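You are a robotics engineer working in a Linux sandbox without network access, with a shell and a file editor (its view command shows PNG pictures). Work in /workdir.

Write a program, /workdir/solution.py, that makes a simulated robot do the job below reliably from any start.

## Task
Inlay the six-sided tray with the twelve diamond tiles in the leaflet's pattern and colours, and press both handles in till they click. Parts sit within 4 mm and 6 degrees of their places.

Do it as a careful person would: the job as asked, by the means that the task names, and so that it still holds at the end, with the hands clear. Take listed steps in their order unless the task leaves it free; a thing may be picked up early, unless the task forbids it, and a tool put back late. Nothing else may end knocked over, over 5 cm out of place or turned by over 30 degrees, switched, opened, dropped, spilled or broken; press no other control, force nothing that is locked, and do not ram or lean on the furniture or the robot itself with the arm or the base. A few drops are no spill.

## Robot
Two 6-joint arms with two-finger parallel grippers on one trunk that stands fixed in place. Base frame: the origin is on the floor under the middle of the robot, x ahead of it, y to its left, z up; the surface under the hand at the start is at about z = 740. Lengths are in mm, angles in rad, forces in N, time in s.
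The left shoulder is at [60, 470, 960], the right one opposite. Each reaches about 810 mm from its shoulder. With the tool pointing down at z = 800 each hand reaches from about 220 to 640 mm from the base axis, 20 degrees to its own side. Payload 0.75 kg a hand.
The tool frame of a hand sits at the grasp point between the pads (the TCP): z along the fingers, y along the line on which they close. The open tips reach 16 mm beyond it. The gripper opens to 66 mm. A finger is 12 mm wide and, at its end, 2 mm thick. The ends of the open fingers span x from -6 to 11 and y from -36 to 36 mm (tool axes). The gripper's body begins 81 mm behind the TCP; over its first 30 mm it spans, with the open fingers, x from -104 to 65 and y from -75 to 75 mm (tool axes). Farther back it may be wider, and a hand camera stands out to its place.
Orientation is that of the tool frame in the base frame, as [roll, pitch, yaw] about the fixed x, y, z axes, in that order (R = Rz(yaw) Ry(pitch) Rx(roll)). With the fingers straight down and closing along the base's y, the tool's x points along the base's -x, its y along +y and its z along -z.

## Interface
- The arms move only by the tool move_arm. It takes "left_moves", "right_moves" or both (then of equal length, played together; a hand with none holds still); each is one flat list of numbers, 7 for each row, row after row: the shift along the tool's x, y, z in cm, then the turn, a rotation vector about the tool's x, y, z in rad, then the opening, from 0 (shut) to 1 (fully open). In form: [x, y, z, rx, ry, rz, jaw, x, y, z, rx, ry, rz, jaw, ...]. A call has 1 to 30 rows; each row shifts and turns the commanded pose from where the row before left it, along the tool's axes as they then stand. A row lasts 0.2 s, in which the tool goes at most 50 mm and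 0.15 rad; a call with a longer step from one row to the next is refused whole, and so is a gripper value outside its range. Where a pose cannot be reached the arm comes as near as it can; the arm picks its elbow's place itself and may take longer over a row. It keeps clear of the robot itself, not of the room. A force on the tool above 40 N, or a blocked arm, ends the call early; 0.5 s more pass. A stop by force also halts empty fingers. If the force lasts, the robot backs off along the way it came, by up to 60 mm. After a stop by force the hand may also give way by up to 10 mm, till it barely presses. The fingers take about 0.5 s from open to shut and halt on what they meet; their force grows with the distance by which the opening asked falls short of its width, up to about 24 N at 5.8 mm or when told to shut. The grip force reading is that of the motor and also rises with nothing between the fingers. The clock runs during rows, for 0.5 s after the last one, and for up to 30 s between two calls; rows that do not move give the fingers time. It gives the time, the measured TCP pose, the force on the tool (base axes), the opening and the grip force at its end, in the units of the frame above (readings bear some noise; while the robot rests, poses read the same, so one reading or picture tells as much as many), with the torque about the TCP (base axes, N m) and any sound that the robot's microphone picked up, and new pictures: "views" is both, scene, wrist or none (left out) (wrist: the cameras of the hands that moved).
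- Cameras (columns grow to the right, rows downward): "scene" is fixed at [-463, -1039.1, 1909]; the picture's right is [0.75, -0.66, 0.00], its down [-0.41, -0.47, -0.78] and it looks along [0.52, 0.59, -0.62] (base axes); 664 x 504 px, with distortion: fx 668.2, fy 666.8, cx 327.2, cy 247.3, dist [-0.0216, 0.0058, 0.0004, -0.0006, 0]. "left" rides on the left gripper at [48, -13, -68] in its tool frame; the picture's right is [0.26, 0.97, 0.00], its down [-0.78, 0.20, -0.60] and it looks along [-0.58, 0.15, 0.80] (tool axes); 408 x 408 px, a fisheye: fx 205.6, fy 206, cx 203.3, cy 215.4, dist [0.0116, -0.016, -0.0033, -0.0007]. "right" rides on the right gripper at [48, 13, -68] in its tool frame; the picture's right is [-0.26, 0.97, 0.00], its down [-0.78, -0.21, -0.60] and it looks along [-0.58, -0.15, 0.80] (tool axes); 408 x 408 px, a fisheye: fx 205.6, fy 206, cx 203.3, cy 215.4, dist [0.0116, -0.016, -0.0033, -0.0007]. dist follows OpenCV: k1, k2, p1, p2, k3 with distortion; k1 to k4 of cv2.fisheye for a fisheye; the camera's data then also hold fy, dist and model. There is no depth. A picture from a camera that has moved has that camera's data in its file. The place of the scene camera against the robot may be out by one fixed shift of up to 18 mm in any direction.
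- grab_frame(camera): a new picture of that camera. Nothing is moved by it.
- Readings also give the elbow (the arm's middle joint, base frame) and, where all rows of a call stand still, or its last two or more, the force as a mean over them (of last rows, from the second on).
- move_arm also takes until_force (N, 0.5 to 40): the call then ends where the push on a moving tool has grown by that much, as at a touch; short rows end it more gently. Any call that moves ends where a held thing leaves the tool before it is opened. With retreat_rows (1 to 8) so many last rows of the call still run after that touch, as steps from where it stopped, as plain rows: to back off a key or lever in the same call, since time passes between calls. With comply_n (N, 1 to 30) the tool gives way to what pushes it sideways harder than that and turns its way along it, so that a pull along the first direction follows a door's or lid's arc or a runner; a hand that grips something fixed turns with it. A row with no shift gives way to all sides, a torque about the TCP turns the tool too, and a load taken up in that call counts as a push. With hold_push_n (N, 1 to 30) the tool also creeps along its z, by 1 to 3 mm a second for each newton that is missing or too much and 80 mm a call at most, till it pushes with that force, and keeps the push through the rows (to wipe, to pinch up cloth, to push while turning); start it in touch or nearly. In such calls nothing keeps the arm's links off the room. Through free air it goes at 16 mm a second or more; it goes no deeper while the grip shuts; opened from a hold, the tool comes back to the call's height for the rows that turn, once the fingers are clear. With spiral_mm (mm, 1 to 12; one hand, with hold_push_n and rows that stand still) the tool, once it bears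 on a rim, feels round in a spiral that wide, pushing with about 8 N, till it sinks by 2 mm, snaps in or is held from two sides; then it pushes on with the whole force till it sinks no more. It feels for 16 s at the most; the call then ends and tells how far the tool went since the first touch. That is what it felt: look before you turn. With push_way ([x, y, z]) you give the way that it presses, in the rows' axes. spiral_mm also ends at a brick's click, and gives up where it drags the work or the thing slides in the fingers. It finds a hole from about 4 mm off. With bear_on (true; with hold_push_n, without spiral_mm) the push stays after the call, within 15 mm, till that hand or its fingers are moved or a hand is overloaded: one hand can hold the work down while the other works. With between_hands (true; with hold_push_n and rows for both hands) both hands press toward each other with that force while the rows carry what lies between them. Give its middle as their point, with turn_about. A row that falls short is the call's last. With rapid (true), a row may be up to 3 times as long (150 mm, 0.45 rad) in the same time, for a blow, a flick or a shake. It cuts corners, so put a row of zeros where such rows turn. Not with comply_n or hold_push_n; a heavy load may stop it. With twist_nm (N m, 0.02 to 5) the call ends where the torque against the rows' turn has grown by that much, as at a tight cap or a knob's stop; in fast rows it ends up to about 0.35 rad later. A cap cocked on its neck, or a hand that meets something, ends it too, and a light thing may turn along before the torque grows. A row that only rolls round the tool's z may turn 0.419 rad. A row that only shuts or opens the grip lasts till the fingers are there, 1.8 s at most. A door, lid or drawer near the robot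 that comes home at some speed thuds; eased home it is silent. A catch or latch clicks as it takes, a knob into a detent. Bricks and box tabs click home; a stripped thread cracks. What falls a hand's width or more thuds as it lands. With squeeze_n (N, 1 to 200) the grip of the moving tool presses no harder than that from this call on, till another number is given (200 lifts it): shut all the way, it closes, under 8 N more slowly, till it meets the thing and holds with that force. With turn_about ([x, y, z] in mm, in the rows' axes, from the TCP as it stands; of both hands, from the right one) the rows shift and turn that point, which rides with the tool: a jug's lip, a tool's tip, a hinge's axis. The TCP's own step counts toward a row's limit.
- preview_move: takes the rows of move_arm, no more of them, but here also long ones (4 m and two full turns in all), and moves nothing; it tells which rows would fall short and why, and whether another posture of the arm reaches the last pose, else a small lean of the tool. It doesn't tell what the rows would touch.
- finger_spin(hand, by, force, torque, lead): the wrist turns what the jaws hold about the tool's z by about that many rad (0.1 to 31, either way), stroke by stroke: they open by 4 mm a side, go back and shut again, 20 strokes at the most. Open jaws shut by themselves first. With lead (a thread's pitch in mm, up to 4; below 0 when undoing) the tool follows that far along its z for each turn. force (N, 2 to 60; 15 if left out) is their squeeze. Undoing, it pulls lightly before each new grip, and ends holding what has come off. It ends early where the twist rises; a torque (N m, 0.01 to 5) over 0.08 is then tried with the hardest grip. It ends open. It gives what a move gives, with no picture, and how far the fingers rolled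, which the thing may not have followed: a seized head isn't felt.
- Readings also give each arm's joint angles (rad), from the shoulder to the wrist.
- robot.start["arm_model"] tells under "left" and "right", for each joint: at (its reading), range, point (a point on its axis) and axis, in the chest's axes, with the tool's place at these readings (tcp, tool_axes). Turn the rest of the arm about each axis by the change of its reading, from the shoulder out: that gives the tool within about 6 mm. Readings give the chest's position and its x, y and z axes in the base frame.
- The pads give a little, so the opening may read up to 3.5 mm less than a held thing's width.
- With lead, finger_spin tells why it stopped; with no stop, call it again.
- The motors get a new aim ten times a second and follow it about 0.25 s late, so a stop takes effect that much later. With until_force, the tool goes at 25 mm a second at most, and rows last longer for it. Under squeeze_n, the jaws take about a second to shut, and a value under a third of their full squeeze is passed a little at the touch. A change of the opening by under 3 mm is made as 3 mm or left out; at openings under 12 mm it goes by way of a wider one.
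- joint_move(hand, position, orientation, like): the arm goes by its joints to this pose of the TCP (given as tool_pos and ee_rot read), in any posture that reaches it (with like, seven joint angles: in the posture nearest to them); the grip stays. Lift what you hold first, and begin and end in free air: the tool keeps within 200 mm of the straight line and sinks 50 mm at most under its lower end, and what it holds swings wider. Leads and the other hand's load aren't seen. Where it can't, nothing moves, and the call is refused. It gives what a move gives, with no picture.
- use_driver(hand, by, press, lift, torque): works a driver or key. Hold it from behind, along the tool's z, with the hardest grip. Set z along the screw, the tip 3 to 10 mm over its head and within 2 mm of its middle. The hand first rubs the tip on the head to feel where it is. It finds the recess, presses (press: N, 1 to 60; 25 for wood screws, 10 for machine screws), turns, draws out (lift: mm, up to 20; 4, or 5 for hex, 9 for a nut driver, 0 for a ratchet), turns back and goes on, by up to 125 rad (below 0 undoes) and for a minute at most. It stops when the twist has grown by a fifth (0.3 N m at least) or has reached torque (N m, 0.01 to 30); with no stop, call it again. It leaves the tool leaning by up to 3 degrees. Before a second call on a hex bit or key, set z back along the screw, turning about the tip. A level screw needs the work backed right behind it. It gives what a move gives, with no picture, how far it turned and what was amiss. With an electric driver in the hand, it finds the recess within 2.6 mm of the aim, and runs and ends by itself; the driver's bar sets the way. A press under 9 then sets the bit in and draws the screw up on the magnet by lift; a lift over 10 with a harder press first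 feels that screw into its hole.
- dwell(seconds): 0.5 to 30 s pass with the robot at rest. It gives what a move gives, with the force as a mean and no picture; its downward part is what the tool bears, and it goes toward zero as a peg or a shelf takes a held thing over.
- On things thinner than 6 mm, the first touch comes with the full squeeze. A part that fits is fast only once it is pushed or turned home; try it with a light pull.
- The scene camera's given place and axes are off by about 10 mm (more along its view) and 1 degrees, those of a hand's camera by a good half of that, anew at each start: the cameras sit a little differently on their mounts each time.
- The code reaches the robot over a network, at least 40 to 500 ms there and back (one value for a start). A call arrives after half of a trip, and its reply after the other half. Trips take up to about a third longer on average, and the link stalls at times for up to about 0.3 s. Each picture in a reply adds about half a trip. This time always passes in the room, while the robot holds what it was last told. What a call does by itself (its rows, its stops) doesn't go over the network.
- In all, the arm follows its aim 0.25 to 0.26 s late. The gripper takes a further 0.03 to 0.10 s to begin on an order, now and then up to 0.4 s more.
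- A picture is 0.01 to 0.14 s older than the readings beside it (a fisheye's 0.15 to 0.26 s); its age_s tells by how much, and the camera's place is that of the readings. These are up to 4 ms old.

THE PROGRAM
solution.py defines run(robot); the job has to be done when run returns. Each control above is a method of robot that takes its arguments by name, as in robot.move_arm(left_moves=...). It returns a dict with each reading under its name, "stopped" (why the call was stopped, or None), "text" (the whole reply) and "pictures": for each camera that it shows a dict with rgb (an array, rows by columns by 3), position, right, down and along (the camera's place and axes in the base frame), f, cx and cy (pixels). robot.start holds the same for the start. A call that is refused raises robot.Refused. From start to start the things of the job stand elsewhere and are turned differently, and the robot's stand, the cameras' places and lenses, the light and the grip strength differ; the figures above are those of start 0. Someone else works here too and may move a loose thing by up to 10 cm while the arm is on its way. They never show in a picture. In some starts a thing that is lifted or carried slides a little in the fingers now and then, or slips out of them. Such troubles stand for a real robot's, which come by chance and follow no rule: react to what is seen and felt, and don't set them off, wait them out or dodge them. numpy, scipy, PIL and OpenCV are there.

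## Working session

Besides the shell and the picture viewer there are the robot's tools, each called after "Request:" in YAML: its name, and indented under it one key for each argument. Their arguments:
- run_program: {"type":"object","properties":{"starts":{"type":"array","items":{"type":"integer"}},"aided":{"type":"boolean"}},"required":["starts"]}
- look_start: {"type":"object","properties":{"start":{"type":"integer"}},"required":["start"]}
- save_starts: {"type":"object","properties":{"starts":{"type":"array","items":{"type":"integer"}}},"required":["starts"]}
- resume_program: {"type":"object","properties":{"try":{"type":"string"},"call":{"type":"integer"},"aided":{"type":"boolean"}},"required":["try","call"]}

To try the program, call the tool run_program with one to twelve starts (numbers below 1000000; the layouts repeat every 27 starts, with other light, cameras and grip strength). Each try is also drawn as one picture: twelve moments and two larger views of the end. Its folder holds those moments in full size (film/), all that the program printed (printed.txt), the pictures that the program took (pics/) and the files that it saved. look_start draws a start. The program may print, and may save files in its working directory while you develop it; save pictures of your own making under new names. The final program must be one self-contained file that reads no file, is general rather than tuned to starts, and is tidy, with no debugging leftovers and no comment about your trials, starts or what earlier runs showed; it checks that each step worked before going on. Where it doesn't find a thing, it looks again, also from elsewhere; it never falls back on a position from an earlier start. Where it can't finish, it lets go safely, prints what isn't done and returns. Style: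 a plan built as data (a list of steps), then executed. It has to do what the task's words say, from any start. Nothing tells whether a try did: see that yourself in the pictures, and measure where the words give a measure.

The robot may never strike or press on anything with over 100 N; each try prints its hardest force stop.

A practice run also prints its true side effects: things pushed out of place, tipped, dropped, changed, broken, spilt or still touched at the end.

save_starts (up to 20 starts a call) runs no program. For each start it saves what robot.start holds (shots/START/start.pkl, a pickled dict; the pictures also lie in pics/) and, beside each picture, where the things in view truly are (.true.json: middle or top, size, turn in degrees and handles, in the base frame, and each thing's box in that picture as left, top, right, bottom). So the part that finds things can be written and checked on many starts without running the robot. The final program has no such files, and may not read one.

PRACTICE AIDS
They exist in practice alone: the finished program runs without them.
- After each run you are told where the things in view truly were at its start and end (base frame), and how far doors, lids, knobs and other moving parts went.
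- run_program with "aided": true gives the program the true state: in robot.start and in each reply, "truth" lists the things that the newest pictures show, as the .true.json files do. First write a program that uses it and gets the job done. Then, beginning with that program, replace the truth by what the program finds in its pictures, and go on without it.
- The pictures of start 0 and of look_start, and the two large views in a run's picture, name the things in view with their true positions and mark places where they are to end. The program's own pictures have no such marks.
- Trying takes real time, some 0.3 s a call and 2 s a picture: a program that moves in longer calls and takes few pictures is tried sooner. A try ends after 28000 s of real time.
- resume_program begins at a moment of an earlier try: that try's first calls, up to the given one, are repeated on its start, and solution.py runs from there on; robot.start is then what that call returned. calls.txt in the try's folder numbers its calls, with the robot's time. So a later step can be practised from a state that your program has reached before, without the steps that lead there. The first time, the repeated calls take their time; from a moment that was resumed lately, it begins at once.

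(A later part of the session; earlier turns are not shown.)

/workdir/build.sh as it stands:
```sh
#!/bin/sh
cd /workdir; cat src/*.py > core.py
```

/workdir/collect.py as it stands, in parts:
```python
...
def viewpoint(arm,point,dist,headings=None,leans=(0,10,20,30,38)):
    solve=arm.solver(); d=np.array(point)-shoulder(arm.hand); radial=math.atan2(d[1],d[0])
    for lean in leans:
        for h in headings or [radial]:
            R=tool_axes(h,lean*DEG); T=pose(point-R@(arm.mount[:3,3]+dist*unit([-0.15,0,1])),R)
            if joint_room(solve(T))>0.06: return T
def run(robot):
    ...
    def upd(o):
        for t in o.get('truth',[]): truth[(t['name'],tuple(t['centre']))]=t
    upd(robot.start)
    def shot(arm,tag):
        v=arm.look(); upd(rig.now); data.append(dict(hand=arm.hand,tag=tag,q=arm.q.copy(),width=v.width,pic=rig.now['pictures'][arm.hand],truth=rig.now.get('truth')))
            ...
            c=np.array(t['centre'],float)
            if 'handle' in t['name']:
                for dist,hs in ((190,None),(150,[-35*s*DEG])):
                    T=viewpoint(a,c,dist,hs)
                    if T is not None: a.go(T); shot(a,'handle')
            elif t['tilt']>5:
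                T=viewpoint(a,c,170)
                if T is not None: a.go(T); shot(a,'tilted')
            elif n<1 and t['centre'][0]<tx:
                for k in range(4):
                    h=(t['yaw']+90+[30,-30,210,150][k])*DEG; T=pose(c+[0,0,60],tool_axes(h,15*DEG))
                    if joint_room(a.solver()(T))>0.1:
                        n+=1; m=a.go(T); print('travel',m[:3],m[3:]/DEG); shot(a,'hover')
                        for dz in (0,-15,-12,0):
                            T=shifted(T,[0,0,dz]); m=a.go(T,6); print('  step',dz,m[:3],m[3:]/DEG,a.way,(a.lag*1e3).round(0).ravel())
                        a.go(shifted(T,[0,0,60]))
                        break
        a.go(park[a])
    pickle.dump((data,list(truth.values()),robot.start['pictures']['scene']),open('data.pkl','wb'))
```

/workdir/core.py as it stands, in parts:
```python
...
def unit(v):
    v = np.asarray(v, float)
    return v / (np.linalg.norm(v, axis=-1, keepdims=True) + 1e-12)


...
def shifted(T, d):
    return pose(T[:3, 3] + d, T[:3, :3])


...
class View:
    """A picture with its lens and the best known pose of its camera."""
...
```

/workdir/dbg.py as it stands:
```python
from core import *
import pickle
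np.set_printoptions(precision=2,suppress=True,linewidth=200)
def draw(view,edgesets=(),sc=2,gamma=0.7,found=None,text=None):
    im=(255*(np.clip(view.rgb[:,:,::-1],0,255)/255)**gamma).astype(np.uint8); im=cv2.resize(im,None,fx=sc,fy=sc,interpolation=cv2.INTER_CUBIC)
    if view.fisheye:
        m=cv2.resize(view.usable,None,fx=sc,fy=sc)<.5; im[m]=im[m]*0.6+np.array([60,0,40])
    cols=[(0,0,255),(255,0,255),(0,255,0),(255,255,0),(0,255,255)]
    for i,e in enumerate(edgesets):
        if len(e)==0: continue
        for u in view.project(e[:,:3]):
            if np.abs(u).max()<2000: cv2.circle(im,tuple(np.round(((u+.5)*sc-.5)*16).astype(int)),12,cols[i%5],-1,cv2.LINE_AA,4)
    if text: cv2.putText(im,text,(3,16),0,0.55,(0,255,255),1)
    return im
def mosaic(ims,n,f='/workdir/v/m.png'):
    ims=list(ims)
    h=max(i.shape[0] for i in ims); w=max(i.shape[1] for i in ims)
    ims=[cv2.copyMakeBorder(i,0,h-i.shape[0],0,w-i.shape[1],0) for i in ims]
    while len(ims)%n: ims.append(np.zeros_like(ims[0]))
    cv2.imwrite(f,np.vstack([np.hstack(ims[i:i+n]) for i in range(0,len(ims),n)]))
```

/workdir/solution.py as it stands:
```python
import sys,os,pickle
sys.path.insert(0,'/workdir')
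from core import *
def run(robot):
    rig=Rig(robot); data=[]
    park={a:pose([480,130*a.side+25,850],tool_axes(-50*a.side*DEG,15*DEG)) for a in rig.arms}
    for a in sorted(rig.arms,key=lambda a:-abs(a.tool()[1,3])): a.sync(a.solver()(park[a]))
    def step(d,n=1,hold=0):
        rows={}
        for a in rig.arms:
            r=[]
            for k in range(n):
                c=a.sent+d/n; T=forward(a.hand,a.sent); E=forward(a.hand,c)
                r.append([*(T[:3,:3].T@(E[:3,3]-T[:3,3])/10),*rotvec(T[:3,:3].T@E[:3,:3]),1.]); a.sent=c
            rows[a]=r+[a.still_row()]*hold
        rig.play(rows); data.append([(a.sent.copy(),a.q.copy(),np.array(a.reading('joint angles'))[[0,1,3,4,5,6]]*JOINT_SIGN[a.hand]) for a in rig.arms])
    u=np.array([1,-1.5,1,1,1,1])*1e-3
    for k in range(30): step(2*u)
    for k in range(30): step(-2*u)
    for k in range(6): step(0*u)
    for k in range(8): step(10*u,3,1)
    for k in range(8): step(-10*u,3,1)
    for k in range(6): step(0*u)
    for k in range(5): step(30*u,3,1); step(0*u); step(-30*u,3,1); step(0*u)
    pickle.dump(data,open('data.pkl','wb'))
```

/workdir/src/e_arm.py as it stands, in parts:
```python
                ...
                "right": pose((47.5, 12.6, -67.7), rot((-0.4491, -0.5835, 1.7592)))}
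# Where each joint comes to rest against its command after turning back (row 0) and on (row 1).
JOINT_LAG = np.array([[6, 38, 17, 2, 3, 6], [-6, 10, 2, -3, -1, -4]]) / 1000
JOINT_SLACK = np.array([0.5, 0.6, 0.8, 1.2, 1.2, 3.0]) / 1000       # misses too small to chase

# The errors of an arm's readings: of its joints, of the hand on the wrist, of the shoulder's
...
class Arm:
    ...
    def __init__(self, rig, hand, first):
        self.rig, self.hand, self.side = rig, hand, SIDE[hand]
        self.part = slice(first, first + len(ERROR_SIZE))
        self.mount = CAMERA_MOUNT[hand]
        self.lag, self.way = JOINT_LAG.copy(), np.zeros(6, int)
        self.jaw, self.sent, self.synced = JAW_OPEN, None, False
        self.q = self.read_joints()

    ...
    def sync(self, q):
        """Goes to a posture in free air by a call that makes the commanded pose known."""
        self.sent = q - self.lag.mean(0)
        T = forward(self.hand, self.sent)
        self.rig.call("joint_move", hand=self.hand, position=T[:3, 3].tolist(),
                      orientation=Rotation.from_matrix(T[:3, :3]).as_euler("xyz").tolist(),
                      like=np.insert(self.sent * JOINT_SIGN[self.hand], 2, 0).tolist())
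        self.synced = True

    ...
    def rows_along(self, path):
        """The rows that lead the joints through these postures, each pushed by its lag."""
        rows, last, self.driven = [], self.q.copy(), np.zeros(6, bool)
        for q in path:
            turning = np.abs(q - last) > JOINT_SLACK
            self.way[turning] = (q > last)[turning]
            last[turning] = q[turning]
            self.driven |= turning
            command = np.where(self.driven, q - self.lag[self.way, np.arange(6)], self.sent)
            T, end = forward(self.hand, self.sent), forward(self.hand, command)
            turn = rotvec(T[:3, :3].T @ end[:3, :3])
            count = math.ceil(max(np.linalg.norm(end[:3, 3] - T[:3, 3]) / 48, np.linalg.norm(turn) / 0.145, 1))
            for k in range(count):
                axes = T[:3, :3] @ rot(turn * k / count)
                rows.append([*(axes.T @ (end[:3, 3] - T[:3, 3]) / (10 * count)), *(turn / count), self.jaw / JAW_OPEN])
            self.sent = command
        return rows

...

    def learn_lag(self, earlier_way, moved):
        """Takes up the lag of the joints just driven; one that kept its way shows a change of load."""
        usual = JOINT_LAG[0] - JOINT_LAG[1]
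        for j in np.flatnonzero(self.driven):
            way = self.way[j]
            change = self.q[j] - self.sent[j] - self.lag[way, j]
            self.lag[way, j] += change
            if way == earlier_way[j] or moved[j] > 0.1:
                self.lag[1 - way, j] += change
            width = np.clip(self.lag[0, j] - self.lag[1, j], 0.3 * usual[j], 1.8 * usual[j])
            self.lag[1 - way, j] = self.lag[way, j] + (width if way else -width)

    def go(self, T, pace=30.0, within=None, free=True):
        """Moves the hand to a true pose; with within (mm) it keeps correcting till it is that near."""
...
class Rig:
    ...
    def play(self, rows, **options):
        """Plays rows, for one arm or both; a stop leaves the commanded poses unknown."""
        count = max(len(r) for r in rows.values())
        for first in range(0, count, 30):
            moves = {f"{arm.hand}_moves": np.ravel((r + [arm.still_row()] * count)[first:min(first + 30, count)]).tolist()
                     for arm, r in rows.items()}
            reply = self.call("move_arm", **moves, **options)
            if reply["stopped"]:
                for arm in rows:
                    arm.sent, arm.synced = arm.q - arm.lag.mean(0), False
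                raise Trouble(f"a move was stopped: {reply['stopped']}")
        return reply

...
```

```bash
cd /workdir && python3 - <<'E'
p='/workdir/src/e_arm.py'; s=open(p).read()
s=s.replace('''# Where each joint comes to rest against its command after turning back (row 0) and on (row 1).
JOINT_LAG = np.array([[6, 38, 17, 2, 3, 6], [-6, 10, 2, -3, -1, -4]]) / 1000
JOINT_SLACK = np.array([0.5, 0.6, 0.8, 1.2, 1.2, 3.0]) / 1000       # misses too small to chase
''','''# A joint rests off its command by its sag under load, and trails it by its friction.
JOINT_SAG = np.array([0, 22, 9, 0, 1.5, 0]) / 1000
JOINT_TRAIL = np.array([4.5, 12, 6, 2, 2.5, 4]) / 1000
JOINT_SLACK = np.array([0.6, 0.8, 1.2, 1.5, 1.5, 3.0]) / 1000       # misses too small to chase
''')
s=s.replace("self.lag, self.way = JOINT_LAG.copy(), np.zeros(6, int)","self.sag, self.trail, self.way = JOINT_SAG.copy(), JOINT_TRAIL.copy(), np.zeros(6)")
s=s.replace("self.sent = q - self.lag.mean(0)","self.sent = q - self.sag")
s=s.replace("arm.q - arm.lag.mean(0), False","arm.q - arm.sag, False")
s=s.replace('''        rows, last, self.driven = [], self.q.copy(), np.zeros(6, bool)
        for q in path:
            turning = np.abs(q - last) > JOINT_SLACK
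            self.way[turning] = (q > last)[turning]
            last[turning] = q[turning]
            self.driven |= turning
            command = np.where(self.driven, q - self.lag[self.way, np.arange(6)], self.sent)
''','''        rows, last, self.way = [], self.q.copy(), np.zeros(6)
        for q in path:
            turning = np.abs(q - last) > JOINT_SLACK
            self.way[turning] = np.sign(q - last)[turning]
            last[turning] = q[turning]
            command = q - self.sag + self.way * self.trail
''')
a=s.index("    def learn_lag"); b=s.index("    def go(")
s=s[:a]+'''    def learn_lag(self, earlier_way, moved):
        """Takes up how the joints just driven came to rest; turning back tells of their friction."""
        miss = (self.q - self.sent - self.sag + self.way * self.trail) * np.abs(self.way)
        turned_back = (self.way * earlier_way < 0) & (moved < 0.1)
        self.sag += np.where(turned_back, 0.4, 0.75) * miss
        self.trail = np.clip(self.trail - 0.2 * turned_back * self.way * miss, 0.5 * JOINT_TRAIL, 1.6 * JOINT_TRAIL)

'''+s[b:]
open(p,'w').write(s)
E
./build.sh; cat > data.py <<'E'
from dbg import *
import glob
def load(s):
    f=sorted(glob.glob(f'/workdir/runs/*_start{s}/data.pkl'),key=lambda f:f)
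    for g in f[::-1]:
        d=pickle.load(open(g,'rb'))
        if isinstance(d,tuple) and len(d)==3: return d
E
cat > t1.py <<'E'
from data import *
D,T,S=load(7)
mosaic([draw(View(d['pic']),sc=1,gamma=1,text=d['hand']+d['tag'])[:345] for d in D],4)
E
python3 t1.py
```

```text
(no output)
```

View /workdir/v/m.png

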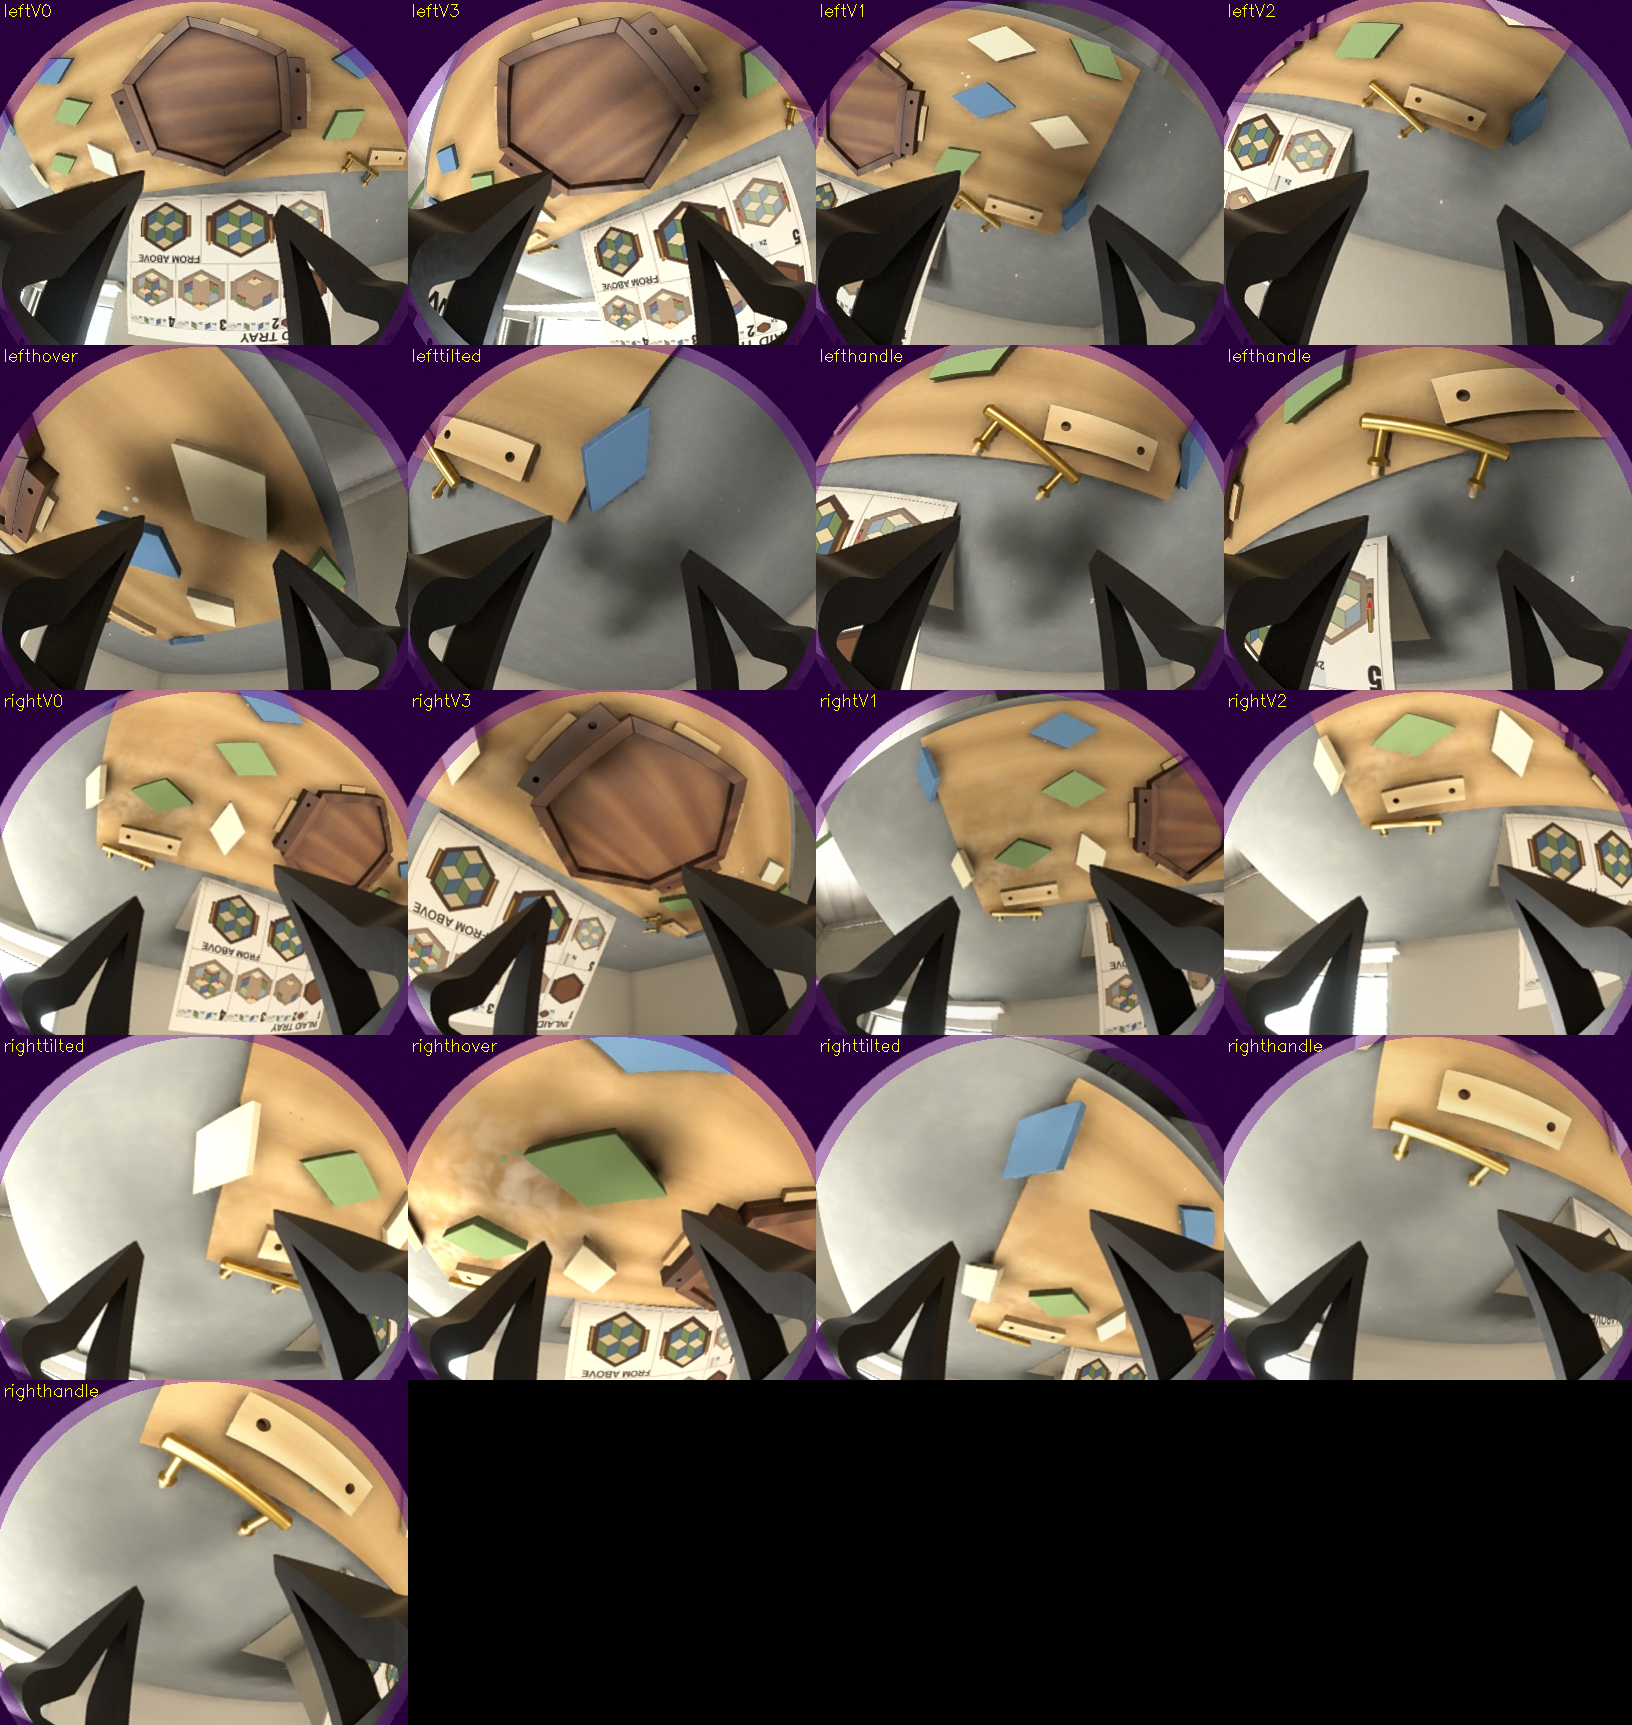

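```bash
cd /workdir && python3 - <<'E'
s=open('collect.py').read()
s=s.replace("unit([-0.15,0,1])","unit([-0.2,0,1])")
a=s.index("                        n+=1; m=a.go(T)"); b=s.index("                        break")
s=s[:a]+"                        n+=1; a.go(T); shot(a,'hover')\n                        a.go(shifted(T,[0,0,-22]),10); shot(a,'hover')\n                        a.go(shifted(T,[0,0,60]))\n"+s[b:]
s=s.replace("elif n<1 and t['centre'][0]<tx:","elif n<1 and t['centre'][0]<tx+20 and 'cream' in t['name']:")
s=s.replace("truth[(t['name'],tuple(t['centre']))]=t","truth[(t['name'],tuple(t['centre']))]=t")
open('collect.py','w').write(s); open('solution.py','w').write(s)
E
```

```text
(no output)
```

Request:
run_program:
  starts: [29,30,31,6,35,37,39,42,43,50,52,13]
  aided: true

```text
start 29: the program ran to its end; ended at 92 s after 40 calls; force stops 0; side effects: none; picture: runs/010_start29/film.png
truly, at the start (base frame, mm): cream diamond tile middle [333.0, 234.0, 761.0], turned -159.0 degrees; cream diamond tile middle [526.0, -257.0, 761.0], turned -95.0 degrees; cream diamond tile middle [448.0, 327.0, 761.0], turned -88.0 degrees; cream diamond tile middle [448.0, -377.0, 761.0], turned -93.0 degrees; green diamond tile middle [438.0, -257.0, 761.0], turned -95.0 degrees; green diamond tile middle [595.0, 200.0, 761.0], turned 77.0 degrees; green diamond tile middle [539.0, -459.0, 760.0], turned -95.0 degrees; green diamond tile middle [334.0, 379.0, 761.0], turned -37.0 degrees; blue diamond tile middle [536.0, 327.0, 761.0], turned -88.0 degrees; blue diamond tile middle [328.0, -225.0, 761.0], turned -90.0 degrees; blue diamond tile middle [438.0, 207.0, 761.0], turned -86.0 degrees; blue diamond tile middle [342.0, -428.0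, 761.0], turned 13.0 degrees; brass handle middle [687.0, 334.0, 747.0], turned 177.0 degrees; brass handle middle [604.0, -241.0, 762.0], turned -17.0 degrees; six-sided tray middle [495.0, -25.0, 765.0], turned -90.0 degrees; inlay carrying board middle [475.0, -25.0, 753.0], turned -90.0 degrees
truly, at the end (base frame, mm): cream diamond tile middle [333.0, 234.0, 761.0], turned -159.0 degrees; cream diamond tile middle [526.0, -257.0, 761.0], turned -95.0 degrees; cream diamond tile middle [448.0, 327.0, 761.0], turned -88.0 degrees; cream diamond tile middle [448.0, -377.0, 761.0], turned -93.0 degrees; green diamond tile middle [438.0, -257.0, 761.0], turned -95.0 degrees; green diamond tile middle [595.0, 200.0, 761.0], turned 77.0 degrees; green diamond tile middle [539.0, -459.0, 760.0], turned -95.0 degrees; green diamond tile middle [334.0, 379.0, 761.0], turned -37.0 degrees; blue diamond tile middle [536.0, 327.0, 761.0], turned -88.0 degrees; blue diamond tile middle [328.0, -225.0, 761.0], turned -90.0 degrees; blue diamond tile middle [438.0, 207.0, 761.0], turned -86.0 degrees; blue diamond tile middle [342.0, -428.0, 761.0], turned 13.0 degrees; brass handle middle [687.0, 334.0, 747.0], turned 177.0 degrees; brass handle middle [604.0, -241.0, 762.0], turned -17.0 degrees; six-sided tray middle [495.0, -25.0, 765.0], turned -90.0 degrees; inlay carrying board middle [475.0, -25.0, 753.0], turned -90.0 degrees

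start 30: the program ran to its end; ended at 103 s after 42 calls; force stops 0; side effects: none; picture: runs/010_start30/film.png
truly, at the start (base frame, mm): cream diamond tile middle [418.0, 305.0, 761.0], turned 122.0 degrees; cream diamond tile middle [626.0, -157.0, 761.0], turned -95.0 degrees; cream diamond tile middle [548.0, 427.0, 761.0], turned -88.0 degrees; cream diamond tile middle [544.0, -300.0, 761.0], turned 79.0 degrees; green diamond tile middle [551.0, -131.0, 761.0], turned 90.0 degrees; green diamond tile middle [626.0, 307.0, 761.0], turned -88.0 degrees; green diamond tile middle [622.0, -307.0, 761.0], turned 89.0 degrees; green diamond tile middle [460.0, 427.0, 761.0], turned -86.0 degrees; blue diamond tile middle [636.0, 427.0, 761.0], turned -88.0 degrees; blue diamond tile middle [435.0, -144.0, 761.0], turned 83.0 degrees; blue diamond tile middle [538.0, 307.0, 761.0], turned -86.0 degrees; blue diamond tile middle [460.0, -277.0, 761.0], turned -95.0 degrees; brass handle middle [710.0, 405.0, 781.0], turned 0.0 degrees; brass handle middle [756.0, -218.0, 758.0], turned 2.0 degrees; inlay carrying board middle [575.0, 75.0, 753.0], turned -90.0 degrees; six-sided tray middle [595.0, 75.0, 765.0], turned -90.0 degrees
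truly, at the end (base frame, mm): cream diamond tile middle [418.0, 305.0, 761.0], turned 122.0 degrees; cream diamond tile middle [626.0, -157.0, 761.0], turned -95.0 degrees; cream diamond tile middle [548.0, 427.0, 761.0], turned -88.0 degrees; cream diamond tile middle [544.0, -300.0, 761.0], turned 79.0 degrees; green diamond tile middle [551.0, -131.0, 761.0], turned 90.0 degrees; green diamond tile middle [626.0, 307.0, 761.0], turned -88.0 degrees; green diamond tile middle [622.0, -307.0, 761.0], turned 89.0 degrees; blue diamond tile middle [636.0, 427.0, 761.0], turned -88.0 degrees; blue diamond tile middle [435.0, -144.0, 761.0], turned 83.0 degrees; blue diamond tile middle [538.0, 307.0, 761.0], turned -86.0 degrees; blue diamond tile middle [460.0, -277.0, 761.0], turned -95.0 degrees; brass handle middle [710.0, 405.0, 781.0], turned 0.0 degrees; brass handle middle [756.0, -218.0, 758.0], turned 2.0 degrees; six-sided tray middle [595.0, 75.0, 765.0], turned -90.0 degrees; inlay carrying board middle [575.0, 75.0, 753.0], turned -90.0 degrees

start 31: the program ran to its end; ended at 99 s after 40 calls; force stops 0; side effects: none; picture: runs/010_start31/film.png
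truly, at the start (base frame, mm): cream diamond tile middle [450.0, 257.0, 761.0], turned -86.0 degrees; cream diamond tile middle [632.0, -190.0, 761.0], turned 88.0 degrees; cream diamond tile middle [548.0, -327.0, 761.0], turned -93.0 degrees; green diamond tile middle [538.0, -207.0, 761.0], turned -95.0 degrees; green diamond tile middle [626.0, 257.0, 761.0], turned -88.0 degrees; green diamond tile middle [636.0, -327.0, 761.0], turned -93.0 degrees; green diamond tile middle [453.0, 416.0, 761.0], turned -98.0 degrees; blue diamond tile middle [636.0, 377.0, 761.0], turned -88.0 degrees; blue diamond tile middle [450.0, -207.0, 761.0], turned -93.0 degrees; blue diamond tile middle [540.0, 245.0, 761.0], turned 85.0 degrees; blue diamond tile middle [448.0, -417.0, 756.0], turned -19.0 degrees; brass handle middle [676.0, 395.0, 770.0], turned 48.0 degrees; brass handle middle [695.0, -459.0, 747.0], turned -87.0 degrees; inlay carrying board middle [575.0, 25.0, 753.0], turned -90.0 degrees; six-sided tray middle [595.0, 25.0, 765.0], turned -90.0 degrees
truly, at the end (base frame, mm): cream diamond tile middle [450.0, 257.0, 761.0], turned -86.0 degrees; cream diamond tile middle [632.0, -190.0, 761.0], turned 88.0 degrees; cream diamond tile middle [548.0, 377.0, 761.0], turned -88.0 degrees; cream diamond tile middle [548.0, -327.0, 761.0], turned -93.0 degrees; green diamond tile middle [538.0, -207.0, 761.0], turned -95.0 degrees; green diamond tile middle [626.0, 257.0, 761.0], turned -88.0 degrees; green diamond tile middle [636.0, -327.0, 761.0], turned -93.0 degrees; green diamond tile middle [453.0, 416.0, 761.0], turned -98.0 degrees; blue diamond tile middle [636.0, 377.0, 761.0], turned -88.0 degrees; blue diamond tile middle [450.0, -207.0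, 761.0], turned -93.0 degrees; blue diamond tile middle [540.0, 245.0, 761.0], turned 85.0 degrees; blue diamond tile middle [448.0, -417.0, 756.0], turned -19.0 degrees; brass handle middle [676.0, 395.0, 770.0], turned 48.0 degrees; brass handle middle [695.0, -459.0, 747.0], turned -87.0 degrees; six-sided tray middle [595.0, 25.0, 765.0], turned -90.0 degrees; inlay carrying board middle [575.0, 25.0, 753.0], turned -90.0 degrees

start 6: the program ran to its end; ended at 115 s after 48 calls; force stops 0; side effects: none; picture: runs/010_start6/film.png
truly, at the start (base frame, mm): cream diamond tile middle [323.0, 179.0, 761.0], turned 96.0 degrees; cream diamond tile middle [415.0, -364.0, 761.0], turned 3.0 degrees; cream diamond tile middle [455.0, 353.0, 761.0], turned -104.0 degrees; cream diamond tile middle [456.0, -461.0, 760.0], turned -94.0 degrees; green diamond tile middle [438.0, -257.0, 761.0], turned -95.0 degrees; green diamond tile middle [526.0, 207.0, 761.0], turned -88.0 degrees; green diamond tile middle [578.0, -460.0, 759.0], turned 124.0 degrees; green diamond tile middle [327.0, 302.0, 761.0], turned 152.0 degrees; blue diamond tile middle [536.0, 327.0, 761.0], turned -88.0 degrees; blue diamond tile middle [328.0, -243.0, 761.0], turned -140.0 degrees; blue diamond tile middle [438.0, 207.0, 761.0], turned -86.0 degrees; blue diamond tile middle [348.0, -464.0, 758.0], turned -117.0 degrees; brass handle middle [711.0, 374.0, 747.0], turned -12.0 degrees; brass handle middle [619.0, -269.0, 762.0], turned -78.0 degrees; six-sided tray middle [495.0, -25.0, 765.0], turned -90.0 degrees; inlay carrying board middle [475.0, -25.0, 753.0], turned -90.0 degrees
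truly, at the end (base frame, mm): cream diamond tile middle [323.0, 179.0, 761.0], turned 96.0 degrees; cream diamond tile middle [415.0, -364.0, 761.0], turned 3.0 degrees; cream diamond tile middle [455.0, 353.0, 761.0], turned -104.0 degrees; cream diamond tile middle [456.0, -461.0, 760.0], turned -94.0 degrees; green diamond tile middle [438.0, -257.0, 761.0], turned -95.0 degrees; green diamond tile middle [526.0, 207.0, 761.0], turned -88.0 degrees; green diamond tile middle [578.0, -460.0, 759.0], turned 124.0 degrees; green diamond tile middle [327.0, 302.0, 761.0], turned 152.0 degrees; blue diamond tile middle [536.0, 327.0, 761.0], turned -88.0 degrees; blue diamond tile middle [328.0, -243.0, 761.0], turned -140.0 degrees; blue diamond tile middle [438.0, 207.0, 761.0], turned -86.0 degrees; blue diamond tile middle [348.0, -464.0, 758.0], turned -117.0 degrees; brass handle middle [711.0, 374.0, 747.0], turned -12.0 degrees; brass handle middle [619.0, -269.0, 762.0], turned -78.0 degrees; six-sided tray middle [495.0, -25.0, 765.0], turned -90.0 degrees; inlay carrying board middle [475.0, -25.0, 753.0], turned -90.0 degrees

start 35: the program ran to its end; ended at 115 s after 42 calls; force stops 0; side effects: none; picture: runs/010_start35/film.png
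truly, at the start (base frame, mm): cream diamond tile middle [422.0, 341.0, 761.0], turned 74.0 degrees; cream diamond tile middle [661.0, -122.0, 761.0], turned 162.0 degrees; cream diamond tile middle [548.0, 427.0, 761.0], turned -88.0 degrees; cream diamond tile middle [540.0, -275.0, 761.0], turned 83.0 degrees; green diamond tile middle [538.0, -157.0, 761.0], turned -95.0 degrees; green diamond tile middle [626.0, 307.0, 761.0], turned -88.0 degrees; green diamond tile middle [648.0, -246.0, 761.0], turned -147.0 degrees; green diamond tile middle [443.0, 473.0, 761.0], turned -52.0 degrees; blue diamond tile middle [656.0, 498.0, 761.0], turned 87.0 degrees; blue diamond tile middle [434.0, -156.0, 761.0], turned 164.0 degrees; blue diamond tile middle [538.0, 307.0, 761.0], turned -86.0 degrees; blue diamond tile middle [430.0, -283.0, 761.0], turned -121.0 degrees; brass handle middle [680.0, 292.0, 762.0], turned 176.0 degrees; brass handle middle [757.0, -264.0, 756.0], turned 3.0 degrees; inlay carrying board middle [575.0, 75.0, 753.0], turned -90.0 degrees; six-sided tray middle [595.0, 75.0, 765.0], turned -90.0 degrees
truly, at the end (base frame, mm): cream diamond tile middle [422.0, 341.0, 761.0], turned 74.0 degrees; cream diamond tile middle [661.0, -122.0, 761.0], turned 162.0 degrees; cream diamond tile middle [548.0, 427.0, 761.0], turned -88.0 degrees; cream diamond tile middle [540.0, -275.0, 761.0], turned 83.0 degrees; green diamond tile middle [538.0, -157.0, 761.0], turned -95.0 degrees; green diamond tile middle [626.0, 307.0, 761.0], turned -88.0 degrees; green diamond tile middle [648.0, -246.0, 761.0], turned -147.0 degrees; green diamond tile middle [443.0, 473.0, 761.0], turned -52.0 degrees; blue diamond tile middle [656.0, 498.0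, 761.0], turned 87.0 degrees; blue diamond tile middle [434.0, -156.0, 761.0], turned 164.0 degrees; blue diamond tile middle [538.0, 307.0, 761.0], turned -86.0 degrees; blue diamond tile middle [430.0, -283.0, 761.0], turned -121.0 degrees; brass handle middle [680.0, 292.0, 762.0], turned 176.0 degrees; brass handle middle [757.0, -264.0, 756.0], turned 3.0 degrees; six-sided tray middle [595.0, 75.0, 765.0], turned -90.0 degrees; inlay carrying board middle [575.0, 75.0, 753.0], turned -90.0 degrees

start 37: the program ran to its end; ended at 86 s after 39 calls; force stops 0; side effects: none; picture: runs/010_start37/film.png
truly, at the start (base frame, mm): cream diamond tile middle [316.0, 170.0, 761.0], turned -81.0 degrees; cream diamond tile middle [526.0, -257.0, 761.0], turned -95.0 degrees; cream diamond tile middle [448.0, 327.0, 761.0], turned -88.0 degrees; cream diamond tile middle [457.0, -419.0, 761.0], turned -83.0 degrees; green diamond tile middle [438.0, -257.0, 761.0], turned -95.0 degrees; green diamond tile middle [601.0, 199.0, 761.0], turned 177.0 degrees; green diamond tile middle [536.0, -377.0, 761.0], turned -93.0 degrees; green diamond tile middle [342.0, 295.0, 761.0], turned 12.0 degrees; blue diamond tile middle [542.0, 347.0, 761.0], turned -85.0 degrees; blue diamond tile middle [340.0, -215.0, 761.0], turned 16.0 degrees; blue diamond tile middle [312.0, 46.0, 761.0], turned -80.0 degrees; blue diamond tile middle [326.0, -400.0, 761.0], turned -155.0 degrees; brass handle middle [654.0, 350.0, 755.0], turned -58.0 degrees; brass handle middle [610.0, -355.0, 781.0], turned 0.0 degrees; six-sided tray middle [495.0, -25.0, 765.0], turned -90.0 degrees; inlay carrying board middle [475.0, -25.0, 753.0], turned -90.0 degrees
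truly, at the end (base frame, mm): cream diamond tile middle [316.0, 170.0, 761.0], turned -81.0 degrees; cream diamond tile middle [526.0, -257.0, 761.0], turned -95.0 degrees; cream diamond tile middle [448.0, 327.0, 761.0], turned -88.0 degrees; cream diamond tile middle [457.0, -419.0, 761.0], turned -83.0 degrees; green diamond tile middle [438.0, -257.0, 761.0], turned -95.0 degrees; green diamond tile middle [601.0, 199.0, 761.0], turned 177.0 degrees; green diamond tile middle [536.0, -377.0, 761.0], turned -93.0 degrees; green diamond tile middle [342.0, 295.0, 761.0], turned 12.0 degrees; blue diamond tile middle [542.0, 347.0, 761.0], turned -85.0 degrees; blue diamond tile middle [340.0, -215.0, 761.0], turned 16.0 degrees; blue diamond tile middle [312.0, 46.0, 761.0], turned -80.0 degrees; blue diamond tile middle [326.0, -400.0, 761.0], turned -155.0 degrees; brass handle middle [654.0, 350.0, 755.0], turned -58.0 degrees; brass handle middle [610.0, -355.0, 781.0], turned 0.0 degrees; six-sided tray middle [495.0, -25.0, 765.0], turned -90.0 degrees; inlay carrying board middle [475.0, -25.0, 753.0], turned -90.0 degrees

start 39: the program ran to its end; ended at 98 s after 40 calls; force stops 0; side effects: none; picture: runs/010_start39/film.png
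truly, at the start (base frame, mm): cream diamond tile middle [326.0, 369.0, 761.0], turned -71.0 degrees; cream diamond tile middle [526.0, -157.0, 761.0], turned -95.0 degrees; cream diamond tile middle [455.0, 469.0, 761.0], turned -100.0 degrees; cream diamond tile middle [452.0, -342.0, 761.0], turned 88.0 degrees; green diamond tile middle [438.0, -157.0, 761.0], turned -95.0 degrees; green diamond tile middle [526.0, 307.0, 761.0], turned -88.0 degrees; green diamond tile middle [536.0, -277.0, 761.0], turned -93.0 degrees; green diamond tile middle [343.0, 495.0, 761.0], turned -155.0 degrees; blue diamond tile middle [549.0, 423.0, 761.0], turned 116.0 degrees; blue diamond tile middle [309.0, -149.0, 761.0], turned 59.0 degrees; blue diamond tile middle [438.0, 307.0, 761.0], turned -86.0 degrees; blue diamond tile middle [363.0, -340.0, 761.0], turned -76.0 degrees; brass handle middle [656.0, 398.0, 756.0], turned 0.0 degrees; brass handle middle [637.0, -209.0, 778.0], turned 3.0 degrees; six-sided tray middle [495.0, 75.0, 765.0], turned -90.0 degrees; inlay carrying board middle [475.0, 75.0, 753.0], turned -90.0 degrees
truly, at the end (base frame, mm): cream diamond tile middle [326.0, 369.0, 761.0], turned -71.0 degrees; cream diamond tile middle [526.0, -157.0, 761.0], turned -95.0 degrees; cream diamond tile middle [455.0, 469.0, 761.0], turned -100.0 degrees; cream diamond tile middle [452.0, -342.0, 761.0], turned 88.0 degrees; green diamond tile middle [438.0, -157.0, 761.0], turned -95.0 degrees; green diamond tile middle [526.0, 307.0, 761.0], turned -88.0 degrees; green diamond tile middle [536.0, -277.0, 761.0], turned -93.0 degrees; green diamond tile middle [343.0, 495.0, 761.0], turned -155.0 degrees; blue diamond tile middle [549.0, 423.0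, 761.0], turned 116.0 degrees; blue diamond tile middle [309.0, -149.0, 761.0], turned 59.0 degrees; blue diamond tile middle [438.0, 307.0, 761.0], turned -86.0 degrees; blue diamond tile middle [363.0, -340.0, 761.0], turned -76.0 degrees; brass handle middle [656.0, 398.0, 756.0], turned 0.0 degrees; brass handle middle [637.0, -209.0, 778.0], turned 3.0 degrees; six-sided tray middle [495.0, 75.0, 765.0], turned -90.0 degrees; inlay carrying board middle [475.0, 75.0, 753.0], turned -90.0 degrees

start 42: the program ran to its end; ended at 105 s after 42 calls; force stops 0; side effects: none; picture: runs/010_start42/film.png
truly, at the start (base frame, mm): cream diamond tile middle [350.0, 307.0, 761.0], turned -86.0 degrees; cream diamond tile middle [460.0, -371.0, 755.0], turned -177.0 degrees; cream diamond tile middle [441.0, 465.0, 761.0], turned -96.0 degrees; cream diamond tile middle [306.0, -180.0, 761.0], turned 118.0 degrees; green diamond tile middle [438.0, -157.0, 761.0], turned -95.0 degrees; green diamond tile middle [526.0, 290.0, 761.0], turned 109.0 degrees; green diamond tile middle [580.0, -342.0, 761.0], turned -27.0 degrees; green diamond tile middle [330.0, 421.0, 761.0], turned 84.0 degrees; blue diamond tile middle [534.0, 500.0, 761.0], turned -62.0 degrees; blue diamond tile middle [557.0, -172.0, 761.0], turned -87.0 degrees; blue diamond tile middle [438.0, 307.0, 761.0], turned -86.0 degrees; blue diamond tile middle [330.0, -321.0, 761.0], turned 48.0 degrees; brass handle middle [667.0, 372.0, 754.0], turned -3.0 degrees; brass handle middle [645.0, -212.0, 758.0], turned -68.0 degrees; six-sided tray middle [495.0, 75.0, 765.0], turned -90.0 degrees; inlay carrying board middle [475.0, 75.0, 753.0], turned -90.0 degrees
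truly, at the end (base frame, mm): cream diamond tile middle [350.0, 307.0, 761.0], turned -86.0 degrees; cream diamond tile middle [460.0, -371.0, 755.0], turned -177.0 degrees; cream diamond tile middle [441.0, 465.0, 761.0], turned -96.0 degrees; cream diamond tile middle [306.0, -180.0, 761.0], turned 118.0 degrees; green diamond tile middle [438.0, -157.0, 761.0], turned -95.0 degrees; green diamond tile middle [526.0, 290.0, 761.0], turned 109.0 degrees; green diamond tile middle [580.0, -342.0, 761.0], turned -27.0 degrees; green diamond tile middle [330.0, 421.0, 761.0], turned 84.0 degrees; blue diamond tile middle [534.0, 500.0, 761.0], turned -62.0 degrees; blue diamond tile middle [557.0, -172.0, 761.0], turned -87.0 degrees; blue diamond tile middle [438.0, 307.0, 761.0], turned -86.0 degrees; blue diamond tile middle [330.0, -321.0, 761.0], turned 48.0 degrees; brass handle middle [667.0, 372.0, 754.0], turned -3.0 degrees; brass handle middle [645.0, -212.0, 758.0], turned -68.0 degrees; six-sided tray middle [495.0, 75.0, 765.0], turned -90.0 degrees; inlay carrying board middle [475.0, 75.0, 753.0], turned -90.0 degrees

start 43: the program ran to its end; ended at 82 s after 38 calls; force stops 0; side effects: none; picture: runs/010_start43/film.png
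truly, at the start (base frame, mm): cream diamond tile middle [350.0, 307.0, 761.0], turned -86.0 degrees; cream diamond tile middle [561.0, -110.0, 761.0], turned -173.0 degrees; cream diamond tile middle [448.0, 427.0, 761.0], turned -88.0 degrees; cream diamond tile middle [448.0, -277.0, 761.0], turned -93.0 degrees; green diamond tile middle [438.0, -157.0, 761.0], turned -95.0 degrees; green diamond tile middle [312.0, 185.0, 761.0], turned 79.0 degrees; green diamond tile middle [536.0, -277.0, 761.0], turned -93.0 degrees; green diamond tile middle [309.0, 431.0, 761.0], turned 56.0 degrees; blue diamond tile middle [646.0, 494.0, 761.0], turned -138.0 degrees; blue diamond tile middle [350.0, -157.0, 761.0], turned -93.0 degrees; blue diamond tile middle [447.0, 305.0, 761.0], turned 169.0 degrees; blue diamond tile middle [360.0, -277.0, 761.0], turned -95.0 degrees; brass handle middle [677.0, 372.0, 747.0], turned 179.0 degrees; brass handle middle [436.0, -367.0, 753.0], turned -91.0 degrees; six-sided tray middle [495.0, 75.0, 765.0], turned -90.0 degrees; inlay carrying board middle [475.0, 75.0, 753.0], turned -90.0 degrees
truly, at the end (base frame, mm): cream diamond tile middle [350.0, 307.0, 761.0], turned -86.0 degrees; cream diamond tile middle [561.0, -110.0, 761.0], turned -173.0 degrees; cream diamond tile middle [470.0, -256.0, 761.0], turned -91.0 degrees; green diamond tile middle [438.0, -157.0, 761.0], turned -95.0 degrees; green diamond tile middle [312.0, 185.0, 761.0], turned 79.0 degrees; green diamond tile middle [536.0, -277.0, 761.0], turned -93.0 degrees; green diamond tile middle [309.0, 431.0, 761.0], turned 56.0 degrees; blue diamond tile middle [646.0, 494.0, 761.0], turned -138.0 degrees; blue diamond tile middle [350.0, -157.0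, 761.0], turned -93.0 degrees; blue diamond tile middle [447.0, 305.0, 761.0], turned 169.0 degrees; blue diamond tile middle [360.0, -277.0, 761.0], turned -95.0 degrees; brass handle middle [677.0, 372.0, 747.0], turned 179.0 degrees; brass handle middle [436.0, -367.0, 753.0], turned -91.0 degrees; six-sided tray middle [495.0, 75.0, 765.0], turned -90.0 degrees; inlay carrying board middle [475.0, 75.0, 753.0], turned -90.0 degrees

start 50: the program ran to its end; ended at 78 s after 35 calls; force stops 0; side effects: none; picture: runs/010_start50/film.png
truly, at the start (base frame, mm): cream diamond tile middle [350.0, 207.0, 761.0], turned -86.0 degrees; cream diamond tile middle [526.0, -257.0, 761.0], turned -95.0 degrees; cream diamond tile middle [506.0, 355.0, 761.0], turned 140.0 degrees; cream diamond tile middle [663.0, -308.0, 757.0], turned 137.0 degrees; green diamond tile middle [438.0, -257.0, 761.0], turned -95.0 degrees; green diamond tile middle [526.0, 207.0, 761.0], turned -88.0 degrees; green diamond tile middle [536.0, -377.0, 761.0], turned -93.0 degrees; green diamond tile middle [360.0, 327.0, 761.0], turned -86.0 degrees; blue diamond tile middle [634.0, 401.0, 761.0], turned 104.0 degrees; blue diamond tile middle [325.0, -254.0, 761.0], turned 122.0 degrees; blue diamond tile middle [438.0, 207.0, 761.0], turned -86.0 degrees; blue diamond tile middle [446.0, -412.0, 761.0], turned -78.0 degrees; brass handle middle [649.0, 227.0, 757.0], turned 63.0 degrees; brass handle middle [623.0, -420.0, 762.0], turned -59.0 degrees; six-sided tray middle [495.0, -25.0, 765.0], turned -90.0 degrees; inlay carrying board middle [475.0, -25.0, 753.0], turned -90.0 degrees
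truly, at the end (base frame, mm): cream diamond tile middle [350.0, 207.0, 761.0], turned -86.0 degrees; cream diamond tile middle [526.0, -257.0, 761.0], turned -95.0 degrees; cream diamond tile middle [506.0, 355.0, 761.0], turned 140.0 degrees; cream diamond tile middle [663.0, -308.0, 757.0], turned 137.0 degrees; green diamond tile middle [438.0, -257.0, 761.0], turned -95.0 degrees; green diamond tile middle [526.0, 207.0, 761.0], turned -88.0 degrees; green diamond tile middle [536.0, -377.0, 761.0], turned -93.0 degrees; green diamond tile middle [360.0, 327.0, 761.0], turned -86.0 degrees; blue diamond tile middle [634.0, 401.0, 761.0], turned 104.0 degrees; blue diamond tile middle [325.0, -254.0, 761.0], turned 122.0 degrees; blue diamond tile middle [438.0, 207.0, 761.0], turned -86.0 degrees; blue diamond tile middle [446.0, -412.0, 761.0], turned -78.0 degrees; brass handle middle [649.0, 227.0, 757.0], turned 63.0 degrees; brass handle middle [623.0, -420.0, 762.0], turned -59.0 degrees; six-sided tray middle [495.0, -25.0, 765.0], turned -90.0 degrees; inlay carrying board middle [475.0, -25.0, 753.0], turned -90.0 degrees

start 52: the program ran to its end; ended at 122 s after 42 calls; force stops 0; side effects: none; picture: runs/010_start52/film.png
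truly, at the start (base frame, mm): cream diamond tile middle [368.0, 178.0, 761.0], turned -39.0 degrees; cream diamond tile middle [643.0, -281.0, 761.0], turned -28.0 degrees; cream diamond tile middle [366.0, 2.0, 761.0], turned 98.0 degrees; cream diamond tile middle [475.0, -489.0, 761.0], turned 10.0 degrees; green diamond tile middle [483.0, -364.0, 761.0], turned -90.0 degrees; green diamond tile middle [500.0, 313.0, 761.0], turned -67.0 degrees; green diamond tile middle [595.0, -493.0, 761.0], turned -108.0 degrees; green diamond tile middle [374.0, 346.0, 761.0], turned 74.0 degrees; blue diamond tile middle [586.0, 142.0, 761.0], turned 102.0 degrees; blue diamond tile middle [358.0, -281.0, 761.0], turned -71.0 degrees; blue diamond tile middle [479.0, 140.0, 761.0], turned -107.0 degrees; blue diamond tile middle [366.0, -434.0, 761.0], turned 66.0 degrees; brass handle middle [687.0, 343.0, 753.0], turned 52.0 degrees; brass handle middle [692.0, -510.0, 753.0], turned -31.0 degrees; inlay carrying board middle [525.0, -75.0, 753.0], turned -90.0 degrees; six-sided tray middle [545.0, -75.0, 765.0], turned -90.0 degrees
truly, at the end (base frame, mm): cream diamond tile middle [368.0, 178.0, 761.0], turned -39.0 degrees; cream diamond tile middle [643.0, -281.0, 761.0], turned -28.0 degrees; cream diamond tile middle [366.0, 2.0, 761.0], turned 98.0 degrees; cream diamond tile middle [475.0, -489.0, 761.0], turned 10.0 degrees; green diamond tile middle [483.0, -364.0, 761.0], turned -90.0 degrees; green diamond tile middle [500.0, 313.0, 761.0], turned -67.0 degrees; green diamond tile middle [595.0, -493.0, 761.0], turned -108.0 degrees; green diamond tile middle [374.0, 346.0, 761.0], turned 74.0 degrees; blue diamond tile middle [586.0, 142.0,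 761.0], turned 102.0 degrees; blue diamond tile middle [358.0, -281.0, 761.0], turned -71.0 degrees; blue diamond tile middle [479.0, 140.0, 761.0], turned -107.0 degrees; blue diamond tile middle [366.0, -434.0, 761.0], turned 66.0 degrees; brass handle middle [687.0, 343.0, 753.0], turned 52.0 degrees; brass handle middle [692.0, -510.0, 753.0], turned -31.0 degrees; six-sided tray middle [545.0, -75.0, 765.0], turned -90.0 degrees; inlay carrying board middle [525.0, -75.0, 753.0], turned -90.0 degrees

start 13: the program ran to its end; ended at 89 s after 40 calls; force stops 0; side effects: none; picture: runs/010_start13/film.png
truly, at the start (base frame, mm): cream diamond tile middle [350.0, 307.0, 761.0], turned -86.0 degrees; cream diamond tile middle [558.0, -193.0, 761.0], turned -105.0 degrees; cream diamond tile middle [448.0, 427.0, 761.0], turned -88.0 degrees; cream diamond tile middle [448.0, -277.0, 761.0], turned -93.0 degrees; green diamond tile middle [438.0, -157.0, 761.0], turned -95.0 degrees; green diamond tile middle [541.0, 336.0, 761.0], turned -85.0 degrees; green diamond tile middle [543.0, -357.0, 761.0], turned 97.0 degrees; green diamond tile middle [328.0, 483.0, 761.0], turned -114.0 degrees; blue diamond tile middle [560.0, 489.0, 761.0], turned 89.0 degrees; blue diamond tile middle [350.0, -157.0, 761.0], turned -93.0 degrees; blue diamond tile middle [438.0, 307.0, 761.0], turned -86.0 degrees; blue diamond tile middle [360.0, -277.0, 761.0], turned -95.0 degrees; brass handle middle [659.0, 374.0, 757.0], turned 0.0 degrees; brass handle middle [713.0, -263.0, 747.0], turned 7.0 degrees; six-sided tray middle [495.0, 75.0, 765.0], turned -90.0 degrees; inlay carrying board middle [475.0, 75.0, 753.0], turned -90.0 degrees
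truly, at the end (base frame, mm): cream diamond tile middle [350.0, 307.0, 761.0], turned -86.0 degrees; cream diamond tile middle [558.0, -193.0, 761.0], turned -105.0 degrees; cream diamond tile middle [448.0, 427.0, 761.0], turned -88.0 degrees; cream diamond tile middle [448.0, -277.0, 761.0], turned -93.0 degrees; green diamond tile middle [438.0, -157.0, 761.0], turned -95.0 degrees; green diamond tile middle [541.0, 336.0, 761.0], turned -85.0 degrees; green diamond tile middle [543.0, -357.0, 761.0], turned 97.0 degrees; green diamond tile middle [328.0, 483.0, 761.0], turned -114.0 degrees; blue diamond tile middle [560.0, 489.0, 761.0], turned 89.0 degrees; blue diamond tile middle [350.0, -157.0, 761.0], turned -93.0 degrees; blue diamond tile middle [438.0, 307.0, 761.0], turned -86.0 degrees; blue diamond tile middle [360.0, -277.0, 761.0], turned -95.0 degrees; brass handle middle [659.0, 374.0, 757.0], turned 0.0 degrees; brass handle middle [713.0, -263.0, 747.0], turned 7.0 degrees; six-sided tray middle [495.0, 75.0, 765.0], turned -90.0 degrees; inlay carrying board middle [475.0, 75.0, 753.0], turned -90.0 degrees
```

```bash
cd /workdir && cat > t1.py <<'E'
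from data import *
ims=[]
for s in [0,29,30,31,6,35,37,39,42,43,50,52,13,7]:
    D,T,S=load(s)
    d=[d for d in D if d['tag']=='V1'][s%2]
    ims.append(draw(View(d['pic']),sc=1,gamma=1,text=f"{s} {d['hand']}")[:270])
for s in [29,52]:
    D,T,S=load(s); d=D[0]; ims.append(draw(View(d['pic']),sc=1,gamma=1,text=f"{s} {d['hand']}")[:270])
mosaic(ims,4)
E
python3 t1.py
```

```text
(no output)
```

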